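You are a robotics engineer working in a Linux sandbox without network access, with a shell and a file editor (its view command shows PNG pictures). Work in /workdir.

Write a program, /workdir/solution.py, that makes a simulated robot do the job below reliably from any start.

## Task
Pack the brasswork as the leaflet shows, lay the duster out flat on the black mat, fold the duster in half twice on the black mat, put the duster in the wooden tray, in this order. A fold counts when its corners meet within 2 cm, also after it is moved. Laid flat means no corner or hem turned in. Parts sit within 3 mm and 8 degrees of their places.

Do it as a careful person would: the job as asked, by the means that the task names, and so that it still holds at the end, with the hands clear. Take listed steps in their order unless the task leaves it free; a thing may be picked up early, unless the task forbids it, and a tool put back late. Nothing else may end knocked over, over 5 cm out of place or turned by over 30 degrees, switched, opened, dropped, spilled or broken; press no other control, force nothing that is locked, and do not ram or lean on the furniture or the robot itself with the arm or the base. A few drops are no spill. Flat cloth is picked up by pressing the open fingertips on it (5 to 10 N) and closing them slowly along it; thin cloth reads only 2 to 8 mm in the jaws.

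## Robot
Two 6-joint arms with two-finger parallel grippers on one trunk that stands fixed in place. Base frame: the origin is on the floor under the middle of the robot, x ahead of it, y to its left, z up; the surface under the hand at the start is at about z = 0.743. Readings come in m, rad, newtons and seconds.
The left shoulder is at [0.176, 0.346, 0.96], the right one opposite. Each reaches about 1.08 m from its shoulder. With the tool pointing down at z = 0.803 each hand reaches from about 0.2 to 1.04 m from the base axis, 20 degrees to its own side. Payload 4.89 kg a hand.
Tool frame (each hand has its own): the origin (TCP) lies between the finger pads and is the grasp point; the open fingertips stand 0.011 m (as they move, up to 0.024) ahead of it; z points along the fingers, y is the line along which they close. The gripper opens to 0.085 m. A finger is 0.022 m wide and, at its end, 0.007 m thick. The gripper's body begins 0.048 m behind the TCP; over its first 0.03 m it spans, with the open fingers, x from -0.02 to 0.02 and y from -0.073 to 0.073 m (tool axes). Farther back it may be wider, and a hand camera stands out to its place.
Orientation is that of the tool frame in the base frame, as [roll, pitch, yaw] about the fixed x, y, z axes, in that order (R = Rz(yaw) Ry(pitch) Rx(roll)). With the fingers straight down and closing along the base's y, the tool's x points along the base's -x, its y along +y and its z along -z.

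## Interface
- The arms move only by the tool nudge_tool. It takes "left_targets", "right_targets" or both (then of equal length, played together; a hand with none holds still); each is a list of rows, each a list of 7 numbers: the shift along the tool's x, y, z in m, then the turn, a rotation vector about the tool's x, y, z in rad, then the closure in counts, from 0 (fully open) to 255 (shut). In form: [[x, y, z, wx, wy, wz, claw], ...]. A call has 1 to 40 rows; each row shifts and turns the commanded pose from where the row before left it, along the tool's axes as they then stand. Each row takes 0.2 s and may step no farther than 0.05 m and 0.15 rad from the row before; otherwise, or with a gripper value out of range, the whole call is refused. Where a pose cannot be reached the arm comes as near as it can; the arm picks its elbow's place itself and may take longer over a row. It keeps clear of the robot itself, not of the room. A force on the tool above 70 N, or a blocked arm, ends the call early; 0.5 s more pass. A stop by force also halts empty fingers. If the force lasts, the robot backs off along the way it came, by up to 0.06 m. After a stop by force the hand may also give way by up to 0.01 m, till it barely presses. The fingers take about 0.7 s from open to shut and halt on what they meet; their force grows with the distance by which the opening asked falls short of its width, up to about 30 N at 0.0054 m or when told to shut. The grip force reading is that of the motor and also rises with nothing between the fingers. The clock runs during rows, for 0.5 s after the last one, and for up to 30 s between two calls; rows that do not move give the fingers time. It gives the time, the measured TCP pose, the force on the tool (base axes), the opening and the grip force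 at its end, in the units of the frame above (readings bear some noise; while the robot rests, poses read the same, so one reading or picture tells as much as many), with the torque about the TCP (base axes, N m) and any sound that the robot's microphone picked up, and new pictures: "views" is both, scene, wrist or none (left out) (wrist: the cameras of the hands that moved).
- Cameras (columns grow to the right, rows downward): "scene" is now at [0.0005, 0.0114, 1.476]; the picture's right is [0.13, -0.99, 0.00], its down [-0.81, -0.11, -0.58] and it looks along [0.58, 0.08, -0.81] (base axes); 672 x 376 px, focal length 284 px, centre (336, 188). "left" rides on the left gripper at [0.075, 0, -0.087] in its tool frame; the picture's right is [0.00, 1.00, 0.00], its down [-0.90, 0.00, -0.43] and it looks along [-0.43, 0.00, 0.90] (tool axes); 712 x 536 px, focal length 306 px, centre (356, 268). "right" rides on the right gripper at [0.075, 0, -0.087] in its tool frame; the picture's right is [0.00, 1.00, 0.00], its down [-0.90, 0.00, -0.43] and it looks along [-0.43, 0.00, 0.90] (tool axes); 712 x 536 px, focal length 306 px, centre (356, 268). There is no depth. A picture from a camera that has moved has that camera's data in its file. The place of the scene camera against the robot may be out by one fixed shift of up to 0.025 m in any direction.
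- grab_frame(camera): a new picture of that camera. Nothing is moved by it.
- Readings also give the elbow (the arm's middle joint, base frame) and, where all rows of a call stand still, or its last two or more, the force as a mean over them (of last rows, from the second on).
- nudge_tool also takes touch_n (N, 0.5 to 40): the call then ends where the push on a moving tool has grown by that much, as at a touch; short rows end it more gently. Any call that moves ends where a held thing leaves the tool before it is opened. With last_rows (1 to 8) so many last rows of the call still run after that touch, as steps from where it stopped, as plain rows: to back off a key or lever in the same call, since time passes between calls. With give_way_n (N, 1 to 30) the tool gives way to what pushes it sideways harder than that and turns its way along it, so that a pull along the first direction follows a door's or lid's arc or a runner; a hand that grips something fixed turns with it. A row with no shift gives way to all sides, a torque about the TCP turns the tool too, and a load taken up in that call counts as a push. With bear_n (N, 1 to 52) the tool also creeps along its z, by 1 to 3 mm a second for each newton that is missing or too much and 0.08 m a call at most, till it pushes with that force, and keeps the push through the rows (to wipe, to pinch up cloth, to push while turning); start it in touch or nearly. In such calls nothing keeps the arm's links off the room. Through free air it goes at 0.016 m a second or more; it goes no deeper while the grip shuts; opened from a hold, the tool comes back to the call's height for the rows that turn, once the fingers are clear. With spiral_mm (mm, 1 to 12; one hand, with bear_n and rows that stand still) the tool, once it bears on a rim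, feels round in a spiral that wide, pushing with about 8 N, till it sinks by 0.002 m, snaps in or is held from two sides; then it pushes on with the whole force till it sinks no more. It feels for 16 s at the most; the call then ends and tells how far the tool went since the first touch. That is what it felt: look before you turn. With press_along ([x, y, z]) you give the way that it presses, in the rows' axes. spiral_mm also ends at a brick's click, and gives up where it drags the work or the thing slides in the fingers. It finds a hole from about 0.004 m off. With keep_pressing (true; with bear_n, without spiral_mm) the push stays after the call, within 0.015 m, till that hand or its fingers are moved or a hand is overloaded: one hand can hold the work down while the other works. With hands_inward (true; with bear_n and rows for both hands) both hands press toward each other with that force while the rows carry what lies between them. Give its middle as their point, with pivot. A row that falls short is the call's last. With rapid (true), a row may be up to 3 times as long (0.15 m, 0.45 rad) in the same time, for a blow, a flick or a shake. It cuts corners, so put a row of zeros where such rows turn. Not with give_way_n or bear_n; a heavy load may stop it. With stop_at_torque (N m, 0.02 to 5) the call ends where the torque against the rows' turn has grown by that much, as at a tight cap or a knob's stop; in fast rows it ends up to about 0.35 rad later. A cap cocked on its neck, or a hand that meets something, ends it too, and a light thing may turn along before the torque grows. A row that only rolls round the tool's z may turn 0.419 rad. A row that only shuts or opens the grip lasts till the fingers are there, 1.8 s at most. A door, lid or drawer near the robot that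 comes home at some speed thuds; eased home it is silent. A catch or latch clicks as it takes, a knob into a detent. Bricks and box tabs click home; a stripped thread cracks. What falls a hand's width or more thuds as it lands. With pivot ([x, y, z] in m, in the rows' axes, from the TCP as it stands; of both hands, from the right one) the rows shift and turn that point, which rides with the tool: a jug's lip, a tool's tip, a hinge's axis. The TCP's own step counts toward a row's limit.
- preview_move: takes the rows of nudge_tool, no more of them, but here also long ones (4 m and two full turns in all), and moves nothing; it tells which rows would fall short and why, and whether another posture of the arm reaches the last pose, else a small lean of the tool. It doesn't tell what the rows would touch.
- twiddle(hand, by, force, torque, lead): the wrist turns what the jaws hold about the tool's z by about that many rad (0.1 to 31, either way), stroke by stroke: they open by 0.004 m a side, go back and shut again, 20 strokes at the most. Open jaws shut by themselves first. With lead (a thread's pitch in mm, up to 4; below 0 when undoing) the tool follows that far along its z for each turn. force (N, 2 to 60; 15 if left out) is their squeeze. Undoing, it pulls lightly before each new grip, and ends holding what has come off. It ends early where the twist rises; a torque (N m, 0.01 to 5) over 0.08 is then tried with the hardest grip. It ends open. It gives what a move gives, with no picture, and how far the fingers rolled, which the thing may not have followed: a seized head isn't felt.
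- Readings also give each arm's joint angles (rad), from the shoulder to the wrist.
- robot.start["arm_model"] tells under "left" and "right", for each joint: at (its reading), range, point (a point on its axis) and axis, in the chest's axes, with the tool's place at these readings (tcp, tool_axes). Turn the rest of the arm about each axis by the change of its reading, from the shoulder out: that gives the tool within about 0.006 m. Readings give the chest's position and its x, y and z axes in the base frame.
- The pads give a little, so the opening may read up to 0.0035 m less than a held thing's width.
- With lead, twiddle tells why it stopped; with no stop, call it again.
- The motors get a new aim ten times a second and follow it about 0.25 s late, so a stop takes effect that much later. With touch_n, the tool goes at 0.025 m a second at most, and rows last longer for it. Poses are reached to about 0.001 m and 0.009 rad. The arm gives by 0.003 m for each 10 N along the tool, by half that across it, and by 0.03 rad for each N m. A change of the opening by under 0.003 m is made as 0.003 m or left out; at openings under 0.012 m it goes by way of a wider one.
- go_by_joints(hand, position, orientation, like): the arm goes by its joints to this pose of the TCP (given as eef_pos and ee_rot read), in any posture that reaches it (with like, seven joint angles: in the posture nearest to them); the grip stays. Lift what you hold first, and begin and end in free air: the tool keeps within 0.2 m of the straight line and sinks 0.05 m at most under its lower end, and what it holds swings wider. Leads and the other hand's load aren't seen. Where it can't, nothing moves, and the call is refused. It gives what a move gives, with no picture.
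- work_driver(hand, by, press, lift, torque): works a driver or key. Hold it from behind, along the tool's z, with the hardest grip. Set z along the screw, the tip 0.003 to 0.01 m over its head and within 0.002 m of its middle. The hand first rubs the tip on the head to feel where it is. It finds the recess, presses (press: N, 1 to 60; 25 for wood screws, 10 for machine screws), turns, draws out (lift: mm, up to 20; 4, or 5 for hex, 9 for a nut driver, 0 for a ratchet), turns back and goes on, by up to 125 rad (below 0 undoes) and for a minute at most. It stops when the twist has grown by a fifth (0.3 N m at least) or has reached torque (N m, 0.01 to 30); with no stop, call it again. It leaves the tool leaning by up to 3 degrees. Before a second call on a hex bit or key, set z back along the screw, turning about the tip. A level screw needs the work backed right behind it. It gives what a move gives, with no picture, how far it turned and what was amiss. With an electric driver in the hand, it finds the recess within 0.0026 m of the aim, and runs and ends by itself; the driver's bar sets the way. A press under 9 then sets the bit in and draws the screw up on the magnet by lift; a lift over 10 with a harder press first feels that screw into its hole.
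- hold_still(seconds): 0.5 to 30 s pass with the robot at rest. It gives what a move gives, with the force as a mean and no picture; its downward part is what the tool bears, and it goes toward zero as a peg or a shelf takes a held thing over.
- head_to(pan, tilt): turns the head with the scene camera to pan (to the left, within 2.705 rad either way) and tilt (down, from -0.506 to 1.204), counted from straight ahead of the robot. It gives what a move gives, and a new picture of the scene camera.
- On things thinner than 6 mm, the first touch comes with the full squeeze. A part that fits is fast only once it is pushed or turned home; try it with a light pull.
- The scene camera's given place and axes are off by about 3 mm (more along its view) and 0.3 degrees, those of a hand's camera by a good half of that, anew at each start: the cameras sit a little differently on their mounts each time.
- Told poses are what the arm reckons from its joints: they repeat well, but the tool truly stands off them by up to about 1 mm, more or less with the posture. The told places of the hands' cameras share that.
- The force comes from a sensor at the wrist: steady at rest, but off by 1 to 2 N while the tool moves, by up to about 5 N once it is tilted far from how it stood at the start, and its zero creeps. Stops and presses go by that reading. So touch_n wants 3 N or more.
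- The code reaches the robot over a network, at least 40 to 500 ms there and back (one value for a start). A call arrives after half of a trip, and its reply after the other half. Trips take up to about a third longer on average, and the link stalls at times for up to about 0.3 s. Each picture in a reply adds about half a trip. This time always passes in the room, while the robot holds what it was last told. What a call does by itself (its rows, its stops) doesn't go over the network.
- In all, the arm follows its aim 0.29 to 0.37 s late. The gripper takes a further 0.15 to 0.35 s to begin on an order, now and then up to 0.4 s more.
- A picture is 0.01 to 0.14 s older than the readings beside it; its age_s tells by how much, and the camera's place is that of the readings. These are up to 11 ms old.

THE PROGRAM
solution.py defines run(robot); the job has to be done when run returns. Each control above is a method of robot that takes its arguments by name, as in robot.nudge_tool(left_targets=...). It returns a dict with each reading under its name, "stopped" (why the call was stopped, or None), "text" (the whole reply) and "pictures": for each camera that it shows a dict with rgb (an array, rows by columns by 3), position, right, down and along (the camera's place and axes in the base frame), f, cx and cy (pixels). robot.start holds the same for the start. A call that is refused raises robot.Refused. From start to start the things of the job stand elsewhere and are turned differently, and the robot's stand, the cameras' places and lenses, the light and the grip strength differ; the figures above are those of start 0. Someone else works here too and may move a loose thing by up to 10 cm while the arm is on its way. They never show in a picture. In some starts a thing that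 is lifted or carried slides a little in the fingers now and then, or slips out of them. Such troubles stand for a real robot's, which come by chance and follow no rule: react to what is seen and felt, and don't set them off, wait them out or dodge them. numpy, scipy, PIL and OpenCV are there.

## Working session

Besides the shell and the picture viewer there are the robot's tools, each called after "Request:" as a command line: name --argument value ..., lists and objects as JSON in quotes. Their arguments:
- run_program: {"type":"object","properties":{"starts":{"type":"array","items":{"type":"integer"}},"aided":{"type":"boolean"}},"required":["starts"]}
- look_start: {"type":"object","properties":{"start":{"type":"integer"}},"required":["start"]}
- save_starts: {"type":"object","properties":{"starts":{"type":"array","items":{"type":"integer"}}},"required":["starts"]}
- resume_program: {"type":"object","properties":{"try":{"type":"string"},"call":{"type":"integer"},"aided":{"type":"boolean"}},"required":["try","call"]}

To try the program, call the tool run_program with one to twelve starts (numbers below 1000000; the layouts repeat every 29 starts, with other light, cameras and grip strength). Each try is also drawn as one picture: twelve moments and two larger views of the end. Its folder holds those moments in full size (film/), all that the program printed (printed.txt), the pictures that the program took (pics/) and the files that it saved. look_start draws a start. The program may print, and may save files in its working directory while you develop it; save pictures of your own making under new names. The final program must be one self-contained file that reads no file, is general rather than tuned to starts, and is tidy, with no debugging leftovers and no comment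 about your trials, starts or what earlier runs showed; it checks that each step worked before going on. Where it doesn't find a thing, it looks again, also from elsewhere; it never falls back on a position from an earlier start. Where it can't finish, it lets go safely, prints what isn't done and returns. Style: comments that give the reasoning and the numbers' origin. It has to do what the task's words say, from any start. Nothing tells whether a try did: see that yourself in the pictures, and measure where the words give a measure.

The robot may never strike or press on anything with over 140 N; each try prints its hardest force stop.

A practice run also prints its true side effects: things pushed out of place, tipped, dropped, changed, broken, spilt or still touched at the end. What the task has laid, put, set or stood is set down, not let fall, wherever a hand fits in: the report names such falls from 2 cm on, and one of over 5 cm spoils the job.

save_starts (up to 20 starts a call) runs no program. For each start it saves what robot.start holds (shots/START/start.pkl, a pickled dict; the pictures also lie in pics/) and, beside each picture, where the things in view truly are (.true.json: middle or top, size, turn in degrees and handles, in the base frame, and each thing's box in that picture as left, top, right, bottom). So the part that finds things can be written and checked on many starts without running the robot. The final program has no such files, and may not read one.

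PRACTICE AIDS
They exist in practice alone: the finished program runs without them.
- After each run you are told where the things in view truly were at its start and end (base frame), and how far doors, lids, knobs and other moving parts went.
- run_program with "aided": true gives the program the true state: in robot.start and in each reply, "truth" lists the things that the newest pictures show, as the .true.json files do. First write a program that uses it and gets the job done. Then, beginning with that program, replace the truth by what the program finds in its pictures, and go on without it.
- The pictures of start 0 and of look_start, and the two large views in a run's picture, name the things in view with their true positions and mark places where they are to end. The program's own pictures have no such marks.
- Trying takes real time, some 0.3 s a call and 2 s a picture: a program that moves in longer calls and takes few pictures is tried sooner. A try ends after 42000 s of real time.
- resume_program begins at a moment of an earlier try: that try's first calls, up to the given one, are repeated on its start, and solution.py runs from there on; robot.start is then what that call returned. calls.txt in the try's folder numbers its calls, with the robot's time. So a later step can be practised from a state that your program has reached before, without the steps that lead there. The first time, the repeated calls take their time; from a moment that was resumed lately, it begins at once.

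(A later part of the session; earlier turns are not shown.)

View /tmp/m.png

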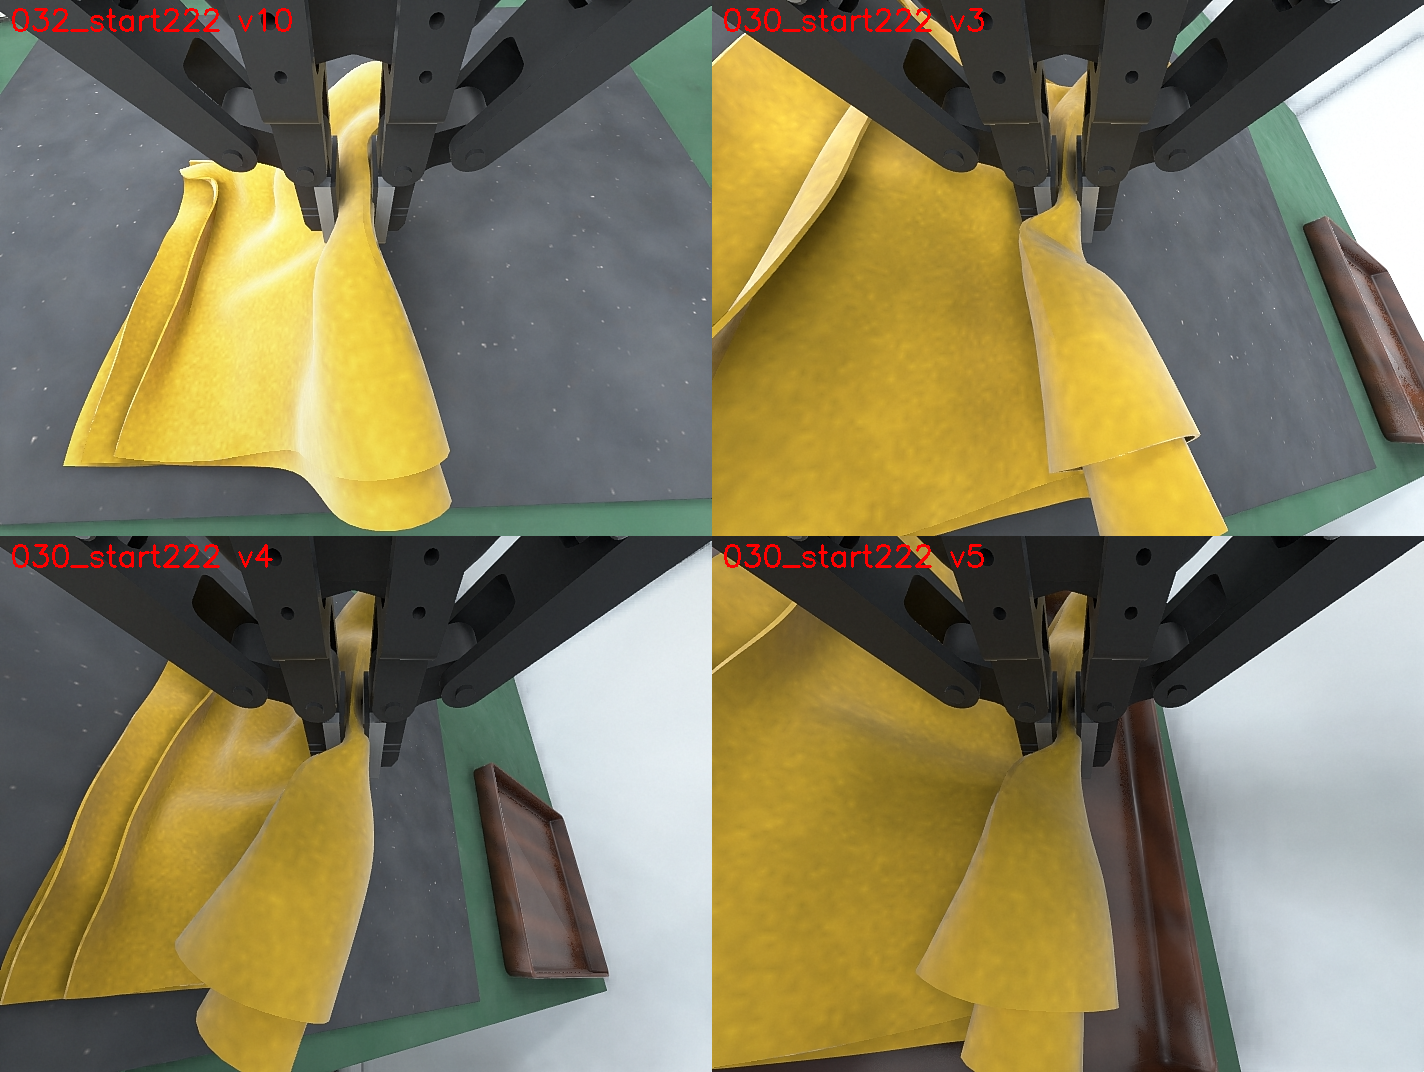

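```bash
cd /workdir; for r in 024_start88 025_start124 026_start145 027_start175; do echo "=== $r"; tail -22 runs/$r/solution.py | grep -E "P\.update|A, B|A =|V =" | cut -c1-260; grep -n "def stow" -A26 runs/$r/solution.py | cut -d- -f2- | grep -vE '^\s*$' | cut -c1-170 | head -24; done; cat dev/fix.py | head -30
```

```text
=== 024_start88
1290:    def stow(self, outline):
        """Takes the folded duster by its open edge, so that the layers can't slide at the corners, lets it
        hang, and lays it in the tray with its thick edge first."""
        arms = self.arms
        tab = P['tab'][2]
        near, far = outline.corners[[NEAR_LEFT, FAR_LEFT]]
        inward = toward(outline.yaw - np.pi / 2)
        along = toward(outline.yaw)
        pin = outline.edge(outline.centre - (SIDE / 4 - P['stowalong']) * along, -inward) + tab * inward
        hold = Hold(RIGHT, pin, inward, 0.0)
        arms.withdraw({LEFT: self.parked(LEFT)}, CLEAR_Z)
        if not self.take(hold, 4, tab):
            self.put_back([hold])
            return False
        self.note(hold, 'shut')
        turn = wrap(self.tray.yaw, np.pi / 2) - outline.yaw
        there = Hold(RIGHT, self.tray.foot[:2] + turned(pin - outline.centre, turn), turned(inward, turn), 0.0)
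        hang = SIDE / 2 - tab
        def pose(hold, share, lift=0.0):
            return hold.pose(at(hold.pin + 0.85 * share * hang * hold.inward, CLOTH_Z + 0.012 + share * hang + lift), 0.0, -0.4 * min(2 * share, 1))
        arms.move({RIGHT: [pose(hold, 0.25), pose(hold, 0.5)]}, step=0.018)
        self.note(hold, 'lifted')
        if not self.holding([hold]) or self.left_behind(hold, near, along):
            self.put_back([hold])
=== 025_start124
1293:    def stow(self, outline):
        """Lifts the folded duster by its thick edge, lets it hang straight and lays it in the tray."""
        arms = self.arms
        tab = P['tab'][2]
        inward = toward(outline.yaw + np.pi / 2)
        hold = Hold(RIGHT, outline.edge(outline.centre, -inward) + tab * inward, inward, 0.0)
        arms.withdraw({LEFT: self.parked(LEFT)}, CLEAR_Z)
        if not self.take(hold, 4, tab):
            self.put_back([hold])
            return False
        self.note(hold, 'shut')
        back = toward(np.pi / 2 + wrap(self.tray.yaw, np.pi / 2))
        there = Hold(RIGHT, self.tray.foot[:2] - back * (SIDE / 4 - tab + P['right']), back, 0.0)
        def pose(hold, forward, height):
            return hold.pose(at(hold.pin + forward * hold.inward, CLOTH_Z + 0.012 + height), 0.0, 0.0)
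        arms.move({RIGHT: [pose(hold, 0.08, 0.11), pose(hold, 0.1, 0.19)]}, step=0.018, rest=2)
        self.note(hold, 'hang')
        arms.move({RIGHT: [pose(hold, 0.06, 0.15), pose(hold, -0.1, 0.0)]}, step=0.015)
        self.note(hold, 'mat')
        arms.move({RIGHT: [pose(hold, -0.12, 0.11), pose(hold, -0.15, 0.11), pose(hold, -0.19, 0.0)]}, step=0.018)
        self.note(hold, 'dragged')
        arms.move({RIGHT: [pose(hold, -0.11, 0.11), pose(hold, -0.09, 0.19), pose(there, 0.21, 0.19)]}, step=0.018, rest=2)
        self.note(hold, 'hang')
        arms.move({RIGHT: [pose(there, 0, 0)]}, step=0.015)
=== 026_start145
1448:    def stow(self, outline):
        """Draws the folded duster by its thick edge over the rim and lays it in the middle of the tray."""
        arms = self.arms
        tab = P['tab'][2]
        middle = outline.corners[[NEAR_RIGHT, FAR_RIGHT]].mean(0)
        inward = unit(outline.centre - middle)
        hold = Hold(RIGHT, outline.edge(middle, -inward) + tab * inward, inward, 0.0)
        arms.withdraw({LEFT: self.parked(LEFT)}, CLEAR_Z)
        if not self.take(hold, 4, tab):
            self.let_go([hold])
            return False
        self.note(hold, 'shut')
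        back = toward(np.pi / 2 + wrap(self.tray.yaw, np.pi / 2))
        there = Hold(RIGHT, self.tray.foot[:2] - back * (SIDE / 4 - tab + P['right']), back, 0.0)
        height = P['carry']
        arms.move({RIGHT: [hold.pose(at(hold.pin - 0.085 * inward, CLOTH_Z + height), 0.0, -0.3)]}, step=0.018)
        self.note(hold, 'lifted')
        arms.move({RIGHT: [there.pose(at(there.pin + 0.07 * back, CLOTH_Z + height), 0.0, -0.1)]}, step=0.018)
        self.note(hold, 'over')
        arms.move({RIGHT: [there.pose(at(there.pin, CLOTH_Z + 0.015), 0.0, 0.0)]}, step=0.018)
        self.note(hold, 'tray')
        held = self.holding([hold])
        self.let_go([there])
        return held
=== 027_start175
    A, B, D = PLAN.get(n, (0, 0, 0))
    P.update(VA[A]); P.update(VB[B])
VA = [dict(), dict(sweep=True, release=(0.035, 0.035))]
1630:    def stow(self, outline):
        """Draws the folded duster by its thick edge over the rim and lays it in the middle of the tray."""
        arms = self.arms
        tab = P['tab'][2]
        middle = outline.corners[[NEAR_RIGHT, FAR_RIGHT]].mean(0)
        inward = unit(outline.centre - middle)
        hold = Hold(RIGHT, outline.edge(middle, -inward) + tab * inward, inward, 0.0)
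        arms.withdraw({LEFT: self.parked(LEFT)}, CLEAR_Z)
        if not self.take(hold, 4, tab):
            self.let_go([hold])
            return False
        self.note(hold, 'shut')
        back = toward(np.pi / 2 + wrap(self.tray.yaw, np.pi / 2))
        there = Hold(RIGHT, self.tray.foot[:2] - back * (SIDE / 4 - tab + P['right']), back, 0.0)
        height = P['carry']
        arms.move({RIGHT: [hold.pose(at(hold.pin - 0.085 * inward, CLOTH_Z + height), 0.0, -0.3)]}, step=0.018)
        self.note(hold, 'lifted')
        arms.move({RIGHT: [there.pose(at(there.pin + 0.07 * back, CLOTH_Z + height), 0.0, -0.1)]}, step=0.018)
        self.note(hold, 'over')
        arms.move({RIGHT: [there.pose(at(there.pin, CLOTH_Z + 0.015), 0.0, 0.0)]}, step=0.018)
        self.note(hold, 'tray')
        held = self.holding([hold])
        self.let_go([there])
        return held

DROPS = {}
def fixture(n, count):
    """Drops parts on purpose, to practise the recovery."""
    rng = np.random.default_rng(n)
    for k, index in enumerate(rng.permutation(6)[:count]): DROPS[int(index)] = 2
    _insert = Packer.insert
    def insert(self, held, index):
        if index not in DROPS: return _insert(self, held, index)
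        mode = DROPS.pop(index); arms = self.arms
        target = seat(self.block, index); rotation = target.rotation * held.rotation.inv()
        position = at(target.foot, BLOCK_TOP + 0.004) - rotation.apply(held.foot)
        lift, over = self.way_to(held, position, rotation)
        arms.move({LEFT: [lift]})
        share = [0.0, 0.45, 1.0, 0.0][mode]
        p = lift[0] + share * (over[0] - lift[0])
        if mode == 2: arms.go(LEFT, p + [*rng.normal(0, 0.004, 2), 0], rotation, rest=1)
        else:
            arms.go(LEFT, at(p, max(p[2], 0.85)), down(rng.uniform(-1.5, 1.5), [-0.6, -0.5, 0, -1.1][mode]), rest=1)
        arms.grip([LEFT], 0.06, rows=3); print('DROPPED', index, mode)
        arms.go(LEFT, at(arms.position(LEFT), 0.9), down())
        return False
    Packer.insert = insert
```

```bash
cd /workdir && ls && wc -l src/*.py && cat dev/build.sh && cat src/f_duster.py
```

```text
dev
pics
runs
shots
solution.py
src
start0
  236 src/a_core.py
   83 src/b_see.py
  347 src/c_shapes.py
  379 src/d_brass.py
   70 src/e_outline.py
  554 src/f_duster.py
   42 src/g_run.py
 1711 total
#!/bin/bash
# build.sh [experiment file]
cd /workdir
if [ -z "$1" ]; then cat src/*.py > solution.py; else cat src/*.py dev/harness.py "$@" > solution.py; fi
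python -c "import ast;ast.parse(open('solution.py').read())" && python -c "import solution" && date


# ----------------------------------------------------------------------- handling the duster

PRESS_N = 7        # within the 5 to 10 N at which the fingertips hold cloth
OVER_Z = 0.84      # with the TCP this high the fingertips pass over the tray and a rumpled duster
LAYER = 0.0017     # what a layer of cloth measures under a fingertip
STILL = [0] * 6
INNER, OUTER = 1, -1
# The left, near, far and right edge, each by its ends for the left hand and for the right.
EDGES = [[NEAR_LEFT, FAR_LEFT], [NEAR_LEFT, NEAR_RIGHT], [FAR_LEFT, FAR_RIGHT], [NEAR_RIGHT, FAR_RIGHT]]


@dataclass
class Gather:
    """How an edge of the duster is taken."""
    layers: int
    tab: float    # from the edge to the finger that pins the cloth
    force: float  # shared by the two fingertips
    eased: float  # the opening from which the push is eased


# The tab is the pad's length, and more for the bulge of a fold. More layers jam at a wider opening;
# the thick edge is round and can't get under a finger.
SINGLE, DOUBLE, THICK = Gather(1, 0.035, 12, 0.013), Gather(2, 0.043, 12, 0.023), Gather(4, 0.065, 14, 0.0)


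@dataclass
class Fold:
    """How the hands carry two corners over to two others. Pairs are for the right hand and the left."""
    gather: Gather
    corners: tuple  # (from, to)
    along: tuple    # how far from its corner a hand takes the edge
    short: tuple    # it stops this far short, since the edge springs forward when it is let go
    pitch: tuple    # keeps the wrists apart where the hands are close
    arc: float      # the way's height: about half the length that is carried, so that the rest lies still
    gap: float      # the opening that lets the edge out
    stagger: float  # the top layer is laid this far to the left


# The stagger bares the lower layer's edge, so that a finger catches both for the second fold. It also
# makes up for the longer way that the outer layer then takes round that fold.
HALF = Fold(SINGLE, ((FAR_RIGHT, NEAR_RIGHT), (FAR_LEFT, NEAR_LEFT)), along=(0.07, 0.07), short=(0.008, 0.001),
            pitch=(0.0, 0.0), arc=0.085, gap=0.035, stagger=0.007)
QUARTER = Fold(DOUBLE, ((NEAR_RIGHT, NEAR_LEFT), (FAR_RIGHT, FAR_LEFT)), along=(0.06, 0.025), short=(0.003, 0.003),
               pitch=(0.32, -0.26), arc=0.11, gap=0.045, stagger=0.0)


@dataclass
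class Hold:
    """A hand's hold on an edge: one finger pins the cloth, and the other sweeps the edge up to it."""
    hand: str
    pin: np.ndarray     # where the inner finger stands
    inward: np.ndarray  # from the edge into the cloth
    pitch: float        # keeps two hands' wrists apart

    def pose(self, tip, gap, lean, finger=INNER):
        """The tool's pose with this finger's tip at tip and the wrist leaning inward by lean."""
        middle = heading(self.hand, self.pin)
        yaw = middle + wrap(bearing(self.inward) + np.pi / 2 - middle, np.pi)
        rotation = Rotation.from_rotvec(np.cross(UP, at(self.inward, 0)) * lean) * down(yaw, self.pitch)
        side = finger * np.sign(rotation.apply([0, 1, 0])[:2] @ self.inward)
        height = tip[2] - fingertip(rotation, gap, side)[2]
        return at(tip - rotation.apply([0, side * gap / 2, tip_length(gap)]), height), rotation


class Duster:
    """Both hands lay the duster on the mat and fold it; the right one takes it to the tray."""

    def __init__(self, arms):
        self.arms = arms
        self.mat = None
        self.tray = None
        self.doubts = []  # what was measured outside the task's limits

    # Looking

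    def parked(self, hand):
        side = 0.40 if hand == LEFT else -0.44
        return at([max(self.mat.foot[0] - 0.05, 0.5), self.mat.foot[1] + side], 1.0), down()

    def stand(self, hand, position, rotation):
        """Brings the open hand to this pose and the other one out of its way; returns whether it could."""
        goals = {own: (position, rotation) if own == hand else self.parked(own)
                 for own in ((LEFT, RIGHT) if self.mat else (hand,))}
        self.arms.claw[hand] = 0
        return self.arms.withdraw(goals, CLEAR_Z) is None

    def look_at(self, hand, xy, half):
        """A picture that takes in half on either side of xy along x."""
        for pitch in (0.15, -0.1, -0.3):  # the later ones keep the arm farther from the body
            # Over the fingers, an upright hand's camera sees from 0.27 rad behind to 0.58 ahead of straight down.
            near, far = np.tan(pitch + np.array([-0.27, 0.58]))
            rotation = down(0, pitch)
            position = at(xy, CLOTH_Z) + half / (far - near) * np.array([-near - far, 0, 2.04]) - rotation.apply(CAMERA)
            while spare_reach(hand, position, rotation) < 0.015 and np.linalg.norm(position[:2] - ARM_AXIS[hand]) > 0.6:
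                position += [-0.003, 0.01 * np.sign(ARM_AXIS[hand][1] - position[1]), 0]
            if spare_reach(hand, position, rotation) > 0.015 and self.stand(hand, position, rotation):
                break
        return self.arms.look(hand)

    def look_close(self, xy, outward):
        """A close picture of a corner from outside it, from where each layer's edge shows as a dark line."""
        for pitch, hand in product((0.1, -0.15), (LEFT, RIGHT) if xy[1] > self.mat.foot[1] - 0.27 else (RIGHT,)):
            position, rotation = at(xy - 0.01 * outward, MAT_Z + 0.065), down(bearing(-outward), pitch)
            if spare_reach(hand, position, rotation) > 0.03 and self.stand(hand, position, rotation):
                return self.arms.look(hand)
        raise Trouble("no hand gets over the duster's corner")

    def locate(self, hand, kind, half, places):
        """Finds the mat or the tray from one of these places, and measures it from where all of it shows."""
        yaws = np.radians(np.arange(-40, 41, 5))
        for xy in places:
            for _ in range(2):
                view = self.look_at(hand, xy, half[0] + 0.04)
                thing = find_flat(view, kind, yaws)
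                if thing is None:
                    break
                border = thing.foot + thing.rotation.apply(np.c_[SQUARE * (half + 0.01), np.zeros(4)])
                if thing.match > 0.6 and view.shows(border):
                    return thing
                xy = thing.foot
        raise Trouble(f"the {kind.name} is not to be seen")

    def find_tray(self):
        places = [self.mat.foot[:2] + offset for offset in ([-0.05, -0.42], [0.08, -0.42], [-0.02, -0.33])]
        self.tray = self.locate(RIGHT, TRAY, TRAY_HALF, places)

    def see(self, xy, half):
        """The duster's whole outline, looked for round xy first."""
        places = [self.mat.foot[:2] + offset for offset in ([0, 0], [0.2, -0.4], [0, -0.4], [0.2, 0])]
        for _ in range(7):
            hand = LEFT if xy[1] > self.mat.foot[1] - 0.12 else RIGHT
            outline = Outline(self.look_at(hand, xy, half))
            found = outline.area > 0.1 * SIDE ** 2
            if found and outline.whole:
                return outline
            if not found and not places:
                break
            xy, half = outline.centre if found else places.pop(0), min(half + 0.04, 0.28)
        raise Trouble("the duster is not to be seen")

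    # Sliding it with shut fingertips

    def has_room(self, hand, position, rotation):
        """In reach, with the gripper's knuckles clear of the leaflet behind the mat's left part, and the
        wrist clear of the wall at the bench's right end."""
        knuckles, wrist = (position - back * rotation.apply(UP) - self.mat.foot for back in (0.08, 0.242))
        return (spare_reach(hand, position, rotation) > 0.012 and (knuckles[0] < 0.19 or knuckles[1] < 0.035)
                and wrist[1] > -0.52)

    def leanings(self, tracks, z):
        """Ways to hold shut fingers along {hand: points}, the best first, each as {hand: poses}.
        Upright or leading fingertips chatter, so the wrist leans ahead as far as the reach allows."""
        ways = []
        for tilt in (0.45, 0.6, 0.3):
            choices = []
            for hand, track in tracks.items():
                choices.append([])
                for yaw in heading(hand, track[0]) + np.linspace(-2.5, 2.5, 13):
                    rotation = down(yaw, tilt)
                    poses = [(at(xy, z) - fingertip(rotation, 0.0, 0), rotation) for xy in track]
                    if all(self.has_room(hand, *pose) for pose in poses):
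                        wrists = np.array([position - 0.242 * rotation.apply(UP) for position, _ in poses])
                        leading = max(toward(yaw) @ unit(track[-1] - track[0]), -0.6)
                        choices[-1].append((leading + 0.1 * abs(yaw - heading(hand, track[0])), wrists, poses))
            for own in product(*choices):
                apart = np.linalg.norm(own[0][1] - own[-1][1], axis=1).min() if len(own) > 1 else 1.0
                cost = sum(choice[0] for choice in own) + 2 * abs(tilt - 0.48) + 20 * max(0.27 - apart, 0)
                ways.append((cost, {hand: choice[2] for hand, choice in zip(tracks, own)}))
        return [poses for _, poses in sorted(ways, key=lambda way: way[0])]

    def slide(self, tracks, layers=1, force=PRESS_N, step=0.02):
        """Presses each hand's fingertips on the cloth and draws them along {hand: points}.
        Returns False if the arms can't get there."""
        arms = self.arms
        aside = {hand: self.parked(hand) for hand in (LEFT, RIGHT) if hand not in tracks}
        if aside:
            arms.withdraw(aside, CLEAR_Z)
        for poses in self.leanings(tracks, MAT_Z + layers * LAYER)[:24:3]:
            if arms.can({hand: [(at(own[0][0], OVER_Z), own[0][1]), *own, (at(own[-1][0], OVER_Z), None)]
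                         for hand, own in poses.items()}):
                break
        else:
            return False
        arms.claw.update({hand: closure(0.012) for hand in poses})  # shut tips would pinch a pleat
        over = {hand: [(at(own[0][0], OVER_Z), own[0][1]), (own[0][0] + 0.008 * UP, None)]
                for hand, own in poses.items()}
        # The last millimetres slowly: the arm's mass makes a hard knock of a quick touch.
        if not (arms.move(over) or arms.move({hand: own[:1] for hand, own in poses.items()}, step=0.002)):
            bear = dict(bear_n=force, press_along=arms.downward(next(iter(poses))))
            arms.send({hand: [STILL + [arms.claw[hand]]] * 3 for hand in poses}, **bear)
            arms.move({hand: [(at(position, arms.position(hand)[2]), None) for position, _ in own[1:]]
                       for hand, own in poses.items()}, step=step, **bear)
        self.lift(poses)
        return True

    def lift(self, hands):
        self.arms.move({hand: [(at(self.arms.position(hand), OVER_Z), None)] for hand in hands}, step=0.03)

    def next_leg(self, outline, goal):
        """Where the duster goes next, and its leading corners (for the left hand and for the right).
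        Cloth slides off the tray's rim but crumples against it. So it goes straight to the left
        till it is past the tray, then forward between the tray and the leaflet."""
        tray_back, tray_side = self.tray.foot[:2] + turned(SQUARE * TRAY_HALF, self.tray.yaw).max(0)
        lane = max(tray_side + 0.005 + SIDE / 2, self.mat.foot[1] - 0.11)
        if outline.corners[NEAR_RIGHT, 1] < tray_side - 0.015:
            near = outline.corners[EDGES[1], 0]
            return np.array([np.clip(tray_back + 0.03, near.mean(), near.max()) + SIDE / 2, lane]), EDGES[0]
        if outline.centre[0] > goal[0] + 0.05:
            return np.array([goal[0], max(lane, min(outline.centre[1], goal[1]))]), EDGES[1]
        return goal, max(EDGES, key=lambda edge: DIAGONALS[edge].sum(0) @ (goal - outline.centre))

    def tow(self, outline, goal, edge):
        """Draws the duster toward goal by this edge, for as far as the fingers can go at once.
        Returns where its middle should then be."""
        shares = np.linspace(0, 1, 41)
        length = np.linalg.norm(goal - outline.centre) + abs(outline.yaw) * SIDE / 2

        def way(point):  # it is turned square over the first two thirds of the way
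            offset = np.exp(-1j * outline.yaw * np.minimum(1.5 * shares, 1)) * complex(*(point - outline.centre))
            return outline.centre + np.outer(shares, goal - outline.centre) + np.c_[offset.real, offset.imag]

        def free(hand, track):
            # A pressing finger jams against the mat's 3 mm edge, so one that starts beside it stays there.
            beside = beyond(self.mat, MAT_HALF, track)
            return (((beside[0] < -0.008) | (beside > 0.02)) & (beyond(self.tray, TRAY_HALF, track) > 0.03)
                    & (np.linalg.norm(track - ARM_AXIS[hand], axis=1) < 1.02))
        start, end = outline.corners[edge]
        outward = unit(start + end - 2 * outline.centre)
        spots = [(along, abs(inset - 0.025),
                  outline.edge(start + along / SIDE * (end - start), outward) - inset * outward)
                 for along, inset in product(np.arange(0.025, SIDE - 0.02, 0.015), (0.014, 0.028))]
        choices = {LEFT: [], RIGHT: []}
        for (along, cost, spot), hand in product(spots, choices):
            share = shares[max(np.argmin(np.r_[free(hand, way(spot)), False]) - 1, 0)]
            # A leading corner that overhangs its finger by much catches on the mat and rolls under.
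            if share * length > min(0.06, 0.7 * length) and (hand == RIGHT or along < 0.06):
                choices[hand].append((share, along, cost, way(spot)))
        # Two fingers near the corners keep the edge taut. One alone serves for a short way only.
        plans = [(min(left[0], right[0]), {LEFT: left, RIGHT: right}, left[1] + SIDE - right[1] + left[2] + right[2])
                 for left, right in product(*choices.values()) if right[1] - left[1] > 0.11]
        plans += [(min(left[0], 0.09 / length), {LEFT: left}, left[1] + left[2]) for left in choices[LEFT]]
        plans.sort(key=lambda plan: 1.2 * plan[2] - plan[0] * (length + 0.1))
        for count in (2, 1):
            for share, hands, _ in [plan for plan in plans if len(plan[1]) == count][:41:8]:
                stops = np.linspace(0, 40 * share, 4).round().astype(int)
                if self.slide({hand: own[3][stops] for hand, own in hands.items()}):
                    return way(outline.centre)[stops[-1]]
        # No finger gets at the first corner. Drawn along its other diagonal, the duster lets it trail
        # out; drawn from nearer the edge's middle, it also turns toward square.
< truncated lines 273-319 >
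...self.see(xy, 0.25)
            xy = outline.centre
            # Beyond the far edge a finger has to find room on the mat.
            room = -beyond(self.mat, MAT_HALF, outline.corners[[FAR_LEFT, FAR_RIGHT]]).max()
            if beyond(self.mat, MAT_HALF, outline.points).max() > 0.003 or abs(goal - xy)[1] > 0.03 or room < 0.011:
                xy = self.tow(outline, *self.next_leg(outline, goal))
            elif self.flat(outline):
                return outline
            else:
                self.smooth(outline, inward=repairs == 1)
                repairs += 1
        raise Trouble("the duster would not lie flat on the mat")

    # Taking it by an edge

    def load_share(self, hold):
        """Where the hand bears on the cloth: -1 on its outer finger alone, 1 on its inner one."""
        force, torque = (np.array(self.arms.state[hold.hand + name]) for name in ("_contact_force", "_wrist_torque"))
        inward, gap = at(hold.inward, 0), self.arms.gap(hold.hand)
        moment = torque @ np.cross(UP, inward) + tip_length(gap) * force @ inward
        return -moment / max(force[2], 3) / (gap / 2 + 0.003)

    def take(self, hold, gather):
        """Gathers the edge into the jaws; returns whether they have cloth."""
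        arms, hand, eased = self.arms, hold.hand, gather.eased
        # The outer finger starts beyond the cloth, but on the mat: it would jam against the mat's edge.
        room = -beyond(self.mat, MAT_HALF, hold.pin - gather.tab * hold.inward)
        span = gather.tab + np.clip(room - 0.004, 0.003, 0.009)

        def pose(gap, drop):  # the outer finger stands lower by the cloth's thickness, to catch every layer
            return hold.pose(at(hold.pin, MAT_Z + drop), gap, -min(drop / (gap + 0.007), 0.25))

        def bear(gaps, drop):
            steps = [(arms.position(hand), arms.rotation(hand))] + [pose(gap, drop) for gap in gaps]
            rows = [[*r0.inv().apply((p1 - p0) * [1, 1, 0]), *(r0.inv() * r1).as_rotvec().clip(-0.08, 0.08),
                     closure(gap)] for (p0, r0), (p1, r1), gap in zip(steps, steps[1:], gaps)]
            arms.claw[hand] = closure(gaps[-1])
            stopped = arms.send({hand: rows}, bear_n=gather.force, press_along=arms.downward(hand))
            return "force" not in (stopped or "") and arms.gap(hand) < gaps[-1] + 0.014  # else a finger has jammed
        drop = gather.layers * LAYER
        position, rotation = pose(span, drop)
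        arms.claw[hand] = closure(span)
        way_in = [(at(position, OVER_Z), rotation), (position + 0.02 * UP, None), (position + 0.002 * UP, None)]
        if arms.move({hand: way_in}) or not bear([span] * 7, drop):
            return False
        for change in (0.001, 0.001, 0.0007, 0.0005):
            share = self.load_share(hold)
            if abs(share) < 0.4:
                break
            drop += change * np.sign(share)
            bear([span] * 3, drop)
        # In short calls: the tips swing forward as they shut, and the push is set anew with each call.
        gaps = np.linspace(span, eased, int(np.ceil((span - eased) / (0.0045 if eased else 0.0053))) + 1)[1:]
        if not all(bear(part, drop) for part in np.array_split(gaps, int(np.ceil(len(gaps) / (6 if eased else 7))))):
            return False
        if eased:
            # For the last stretch the pads would jam the cloth on the mat. The arm gives 0.3 mm a newton,
            # so this takes two thirds of the push off.
            arms.shift({hand: 0.0002 * gather.force * UP})
            way = arms.rotation(hand).inv().apply(at(hold.inward, 0) * (eased - 0.006) / 2 + 0.0004 * UP)
            arms.claw[hand] = closure(0.0)
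            arms.send({hand: [[*way / 8, 0, 0, 0, closure(gap)] for gap in np.linspace(eased, 0.0, 9)[1:]]})
        arms.grip([hand], 0.0, rows=2)
        return self.holding([hold])

    def holding(self, holds):
        return all(0.0008 < self.arms.gap(hold.hand) < 0.015 for hold in holds)

    def let_go(self, hand):
        self.arms.grip([hand], 0.035, rows=2)
        self.lift([hand])

    def release(self, holds, tips, gap):
        """Opens away from the outer finger, which now trails: the gathered edge springs out forward."""
        self.arms.claw.update({hold.hand: closure(gap) for hold in holds})
        self.arms.move({hold.hand: [hold.pose(tip, gap, 0.0, OUTER)] for hold, tip in zip(holds, tips)},
                       step=0.006, rest=2)

    def unroll(self, holds, tips, way):
        """The trailing finger sweeps out what has stayed curled, and presses it flat."""
        arms = self.arms
        arms.move({hold.hand: [hold.pose(at(tip + along * hold.inward, MAT_Z + 0.007), arms.gap(hold.hand), -0.1, OUTER)
                               for along in (0, way)] for hold, tip in zip(holds, tips)}, step=0.008)
        arms.send({hold.hand: [STILL + [arms.claw[hold.hand]]] * 7 for hold in holds}, bear_n=PRESS_N)

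    def put_back(self, holds):
        """Lays a held edge down at its pin; it springs nearly flat as the outer finger opens."""
        arms, level = self.arms, MAT_Z + 0.009
        arms.move({hold.hand: [hold.pose(at(hold.pin, level), min(arms.gap(hold.hand), 0.04), 0.0)] for hold in holds},
                  step=0.015)
        arms.claw.update({hold.hand: closure(0.045) for hold in holds})
        arms.move({hold.hand: [hold.pose(at(hold.pin, level), 0.045, 0.0)] for hold in holds}, step=0.006, rest=2)
        self.lift([hold.hand for hold in holds])

    def left_behind(self, hold, corner, along):
        """Whether cloth still lies within 45 mm of where this corner's edge was: a layer was missed."""
        view = self.arms.look(hold.hand)
        deep, aside = np.meshgrid(np.arange(0, 0.045, 0.002), np.arange(0, 0.12, 0.002))
        points = corner + deep[..., None] * hold.inward + aside[..., None] * along
        return view.sample(view.yellow, np.dstack([points, np.full(deep.shape, CLOTH_Z)])).sum() > 20

    # Folding

    def fold(self, outline, fold):
        """Makes this fold; returns False, with the edge back in its place, if the hands lost or missed it."""
        arms, tab, layers = self.arms, fold.gather.tab, fold.gather.layers
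        (a, a2), (b, b2) = (outline.corners[list(pair)] for pair in fold.corners)
        inward = unit(a2 + b2 - a - b)
        holds, ends = [], []
        for k, (hand, corner, other, target, other_target) in enumerate([(RIGHT, a, b, a2, b2), (LEFT, b, a, b2, a2)]):
            edge = outline.edge(corner + fold.along[k] * unit(other - corner), -inward)
            holds.append(Hold(hand, edge + tab * inward, inward, fold.pitch[k]))
            ends.append(target + fold.along[k] * unit(other_target - target) - inward * (tab + fold.short[k])
                        + fold.stagger * unit(b2 - a2))
        if fold is QUARTER:
            arms.withdraw({LEFT: self.parked(LEFT)}, CLEAR_Z)
        for count, hold in enumerate(holds):
            if not self.take(hold, fold.gather):
                self.put_back(holds[:count + 1])
                return False
        low = 0.006 + 0.004 * layers  # the fingertips end just clear of the layers under them

        def pose(hold, end, share):
            height = share * low + 0.005 * (share < 1) + fold.arc * np.sin(np.pi * share)
            return hold.pose(at(hold.pin + share * (end - hold.pin), MAT_Z + height), 0.0, -0.25 * (1 - share))

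        def carry(eighths):
            arms.move({hold.hand: [pose(hold, end, k / 8) for k in eighths] for hold, end in zip(holds, ends)},
                      step=0.018)
        for stage in ([1, 2], [3, 4, 5], [6, 7, 8]):
            carry(stage)
            missed = fold is QUARTER and stage[0] == 1 and self.left_behind(holds[0], a, unit(b - a))
            if missed or not self.holding(holds):
                carry(range(stage[-1] - 1, 0, -1))
                self.put_back(holds)
                return False
        self.release(holds, [at(end, MAT_Z + low) for end in ends], fold.gap)
        if fold is HALF:  # on the second fold it would push the top layers out of line
            self.unroll(holds, ends, tab + 0.002)
        self.lift([RIGHT, LEFT])
        return True

    def corners(self, near, outward, layers):
        """The top layer's tip and the whole stack's tip at this corner of the folded duster."""
        return layer_corners(self.look_close(near, outward), near, outward, MAT_Z + layers * LAYER)

    def drag(self, spot, way, layers):
        """Draws the top layer this way with a touch so light that the lowest one stays on the mat."""
        hands = (LEFT, RIGHT) if spot[1] > self.mat.foot[1] - 0.05 else (RIGHT, LEFT)
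        return any(self.slide({hand: [spot, spot + way]}, layers, force=4, step=0.005) for hand in hands)

    def judge(self, when, *corners):
        apart = max(np.linalg.norm(one - other) for one, other in product(corners, corners))
        if apart > 0.02:
            self.doubts.append(f"{when} the duster's corners are {100 * apart:.1f} cm apart")

    def see_folded(self, xy, width, half):
        """The outline of the folded duster, which has to be half as deep as the open one and this wide."""
        outline = self.see(xy, half)
        size = np.ptp(turned(outline.points, -outline.yaw), axis=0)
        if np.abs(size - [SIDE / 2, width]).max() > 0.06:
            raise Trouble("the duster's fold has not held")
        return outline

    def fold_in_half(self, flat):
        """Folds the far edge onto the near one; returns the outline."""
        for _ in range(3):
            if self.fold(flat, HALF):
                break
            flat = self.lay_flat(flat.centre)
        else:
            raise Trouble("the fingers got no hold of the duster's far edge")
        forward, left = toward(flat.yaw), toward(flat.yaw + np.pi / 2)
        # The stagger turns the top layer, which brings its right corner toward the robot.
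        for index, expected in ((NEAR_LEFT, 0.001), (NEAR_RIGHT, -0.005)):
            under, outward = flat.corners[index], unit(flat.corners[index] - flat.centre)
            for trims_left in (2, 1, 0):
                top, _ = self.corners(under, outward, 2)
                short = (top - under) @ forward - expected
                lacking = max(HALF.stagger - (top - under) @ left, 0) * (index == NEAR_RIGHT)
                if max(abs(short), lacking) < 0.007 or not trims_left:
                    break
                # Cloth can only be pulled: out by the corner, back from near the fold. A quarter of the way is slack.
                self.drag(top - 0.04 * outward + (0.09 if short < -0.007 else 0) * forward,
                          1.3 * (lacking * left - short * forward), 2)
            self.judge("after the first fold", top, under)
        return self.see_folded(flat.centre - SIDE / 4 * forward, SIDE, 0.17)

    def fold_in_quarters(self, half):
        """Folds the right edge onto the left one; returns the outline."""
        for _ in range(3):
            if self.fold(half, QUARTER):
                break
            half = self.see_folded(half.centre, SIDE, 0.17)
        else:
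            raise Trouble("the fingers got no hold of both layers of the duster")
        forward, left = toward(half.yaw), toward(half.yaw + np.pi / 2)
        under, outward = half.corners[NEAR_LEFT], unit(left - forward)
        top, stack = self.corners(under, outward, 4)
        for trim in range(3):
            # The second layer lies inside the fold and so stands out. It follows the top one for about
            # 0.6 of the way, and is to end no more than 7 mm past the lowest.
            way = under + 0.004 * forward - top
            way -= left * np.clip(0.6 * way @ left + (stack - under) @ left - 0.007, 0, max(way @ left, 0))
            if np.abs([way @ forward, way @ left]).max() < 0.007:
                if trim:
                    break
                way += left * max(0.005 - way @ left, 0)  # one stroke in any case: it lays the curled hem flat
            self.drag(top - 0.04 * outward - (0.09 if way @ left < -0.005 else 0) * left, way, 4)
            top, stack = self.corners(under, outward, 4)
        self.judge("after the second fold", top, stack, under)
        return self.see_folded(under + SIDE / 4 * (forward - left), SIDE / 2, 0.14)

    # To the tray

    def put_in_tray(self, outline):
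        for _ in range(3):
            self.find_tray()
            self.stow(outline)
            outline = self.see(self.tray.foot[:2], 0.14)
            if beyond(self.tray, TRAY_HALF, outline.centre) < -0.04:
                break
        else:
            raise Trouble("the duster is not in the tray")
        for slides_left in (2, 1, 0):
            if beyond(self.tray, TRAY_HALF, outline.points).max() < 0.0:
                break
            if not slides_left:
                raise Trouble("the duster hangs over the tray's rim")
            way = self.tray.foot[:2] - outline.centre  # on the smooth wood it slides as a whole
            self.slide({RIGHT: [outline.centre + way / 2, outline.centre + 1.5 * way]}, 5, step=0.01)
            outline = self.see(self.tray.foot[:2], 0.14)
        outward = turned(unit(DIAGONALS[NEAR_LEFT]), outline.yaw)
        self.judge("in the tray", *self.corners(outline.corners[NEAR_LEFT], outward, 5))

    def stow(self, outline):
        """Draws the folded duster by its thick edge over the rim and lays it in the middle of the tray."""
        arms = self.arms
        middle = outline.corners[[NEAR_RIGHT, FAR_RIGHT]].mean(0)
        inward = unit(outline.centre - middle)
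        here = Hold(RIGHT, outline.edge(middle, -inward) + THICK.tab * inward, inward, 0.0)
        # Lifted, the tab reaches about 15 mm less far than it did flat.
        inward = toward(np.pi / 2 + wrap(self.tray.yaw, np.pi / 2))
        there = Hold(RIGHT, self.tray.foot[:2] - inward * (SIDE / 4 - THICK.tab + 0.015), inward, 0.0)
        arms.withdraw({LEFT: self.parked(LEFT)}, CLEAR_Z)
        if self.take(here, THICK):
            # The jaws have more of the top layer than of the lowest, and would draw it out of line.
            # So the wrist leans over the duster before it lifts: round the sharper bend the top layer stays
            # slack. Only when the duster lies still in the tray does the wrist come upright again.
            # Stages of (hold, how far inward of its pin, height, lean); 87 mm leaves a bight over the rim.
            for stage in ([(here, 0.004, 0.008, 0.0), (here, 0.012, 0.016, 0.6)], [(here, -0.085, 0.087, 0.7)],
                          [(there, 0.07, 0.087, 0.7), (there, 0.0, 0.022, 0.7)], [(there, 0.012, 0.017, 0.0)]):
                arms.move({RIGHT: [hold.pose(at(hold.pin + along * hold.inward, MAT_Z + height), 0.0, lean)
                                   for hold, along, height, lean in stage]}, step=0.018)
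                if not self.holding([here]):
                    break
        self.let_go(RIGHT)
```

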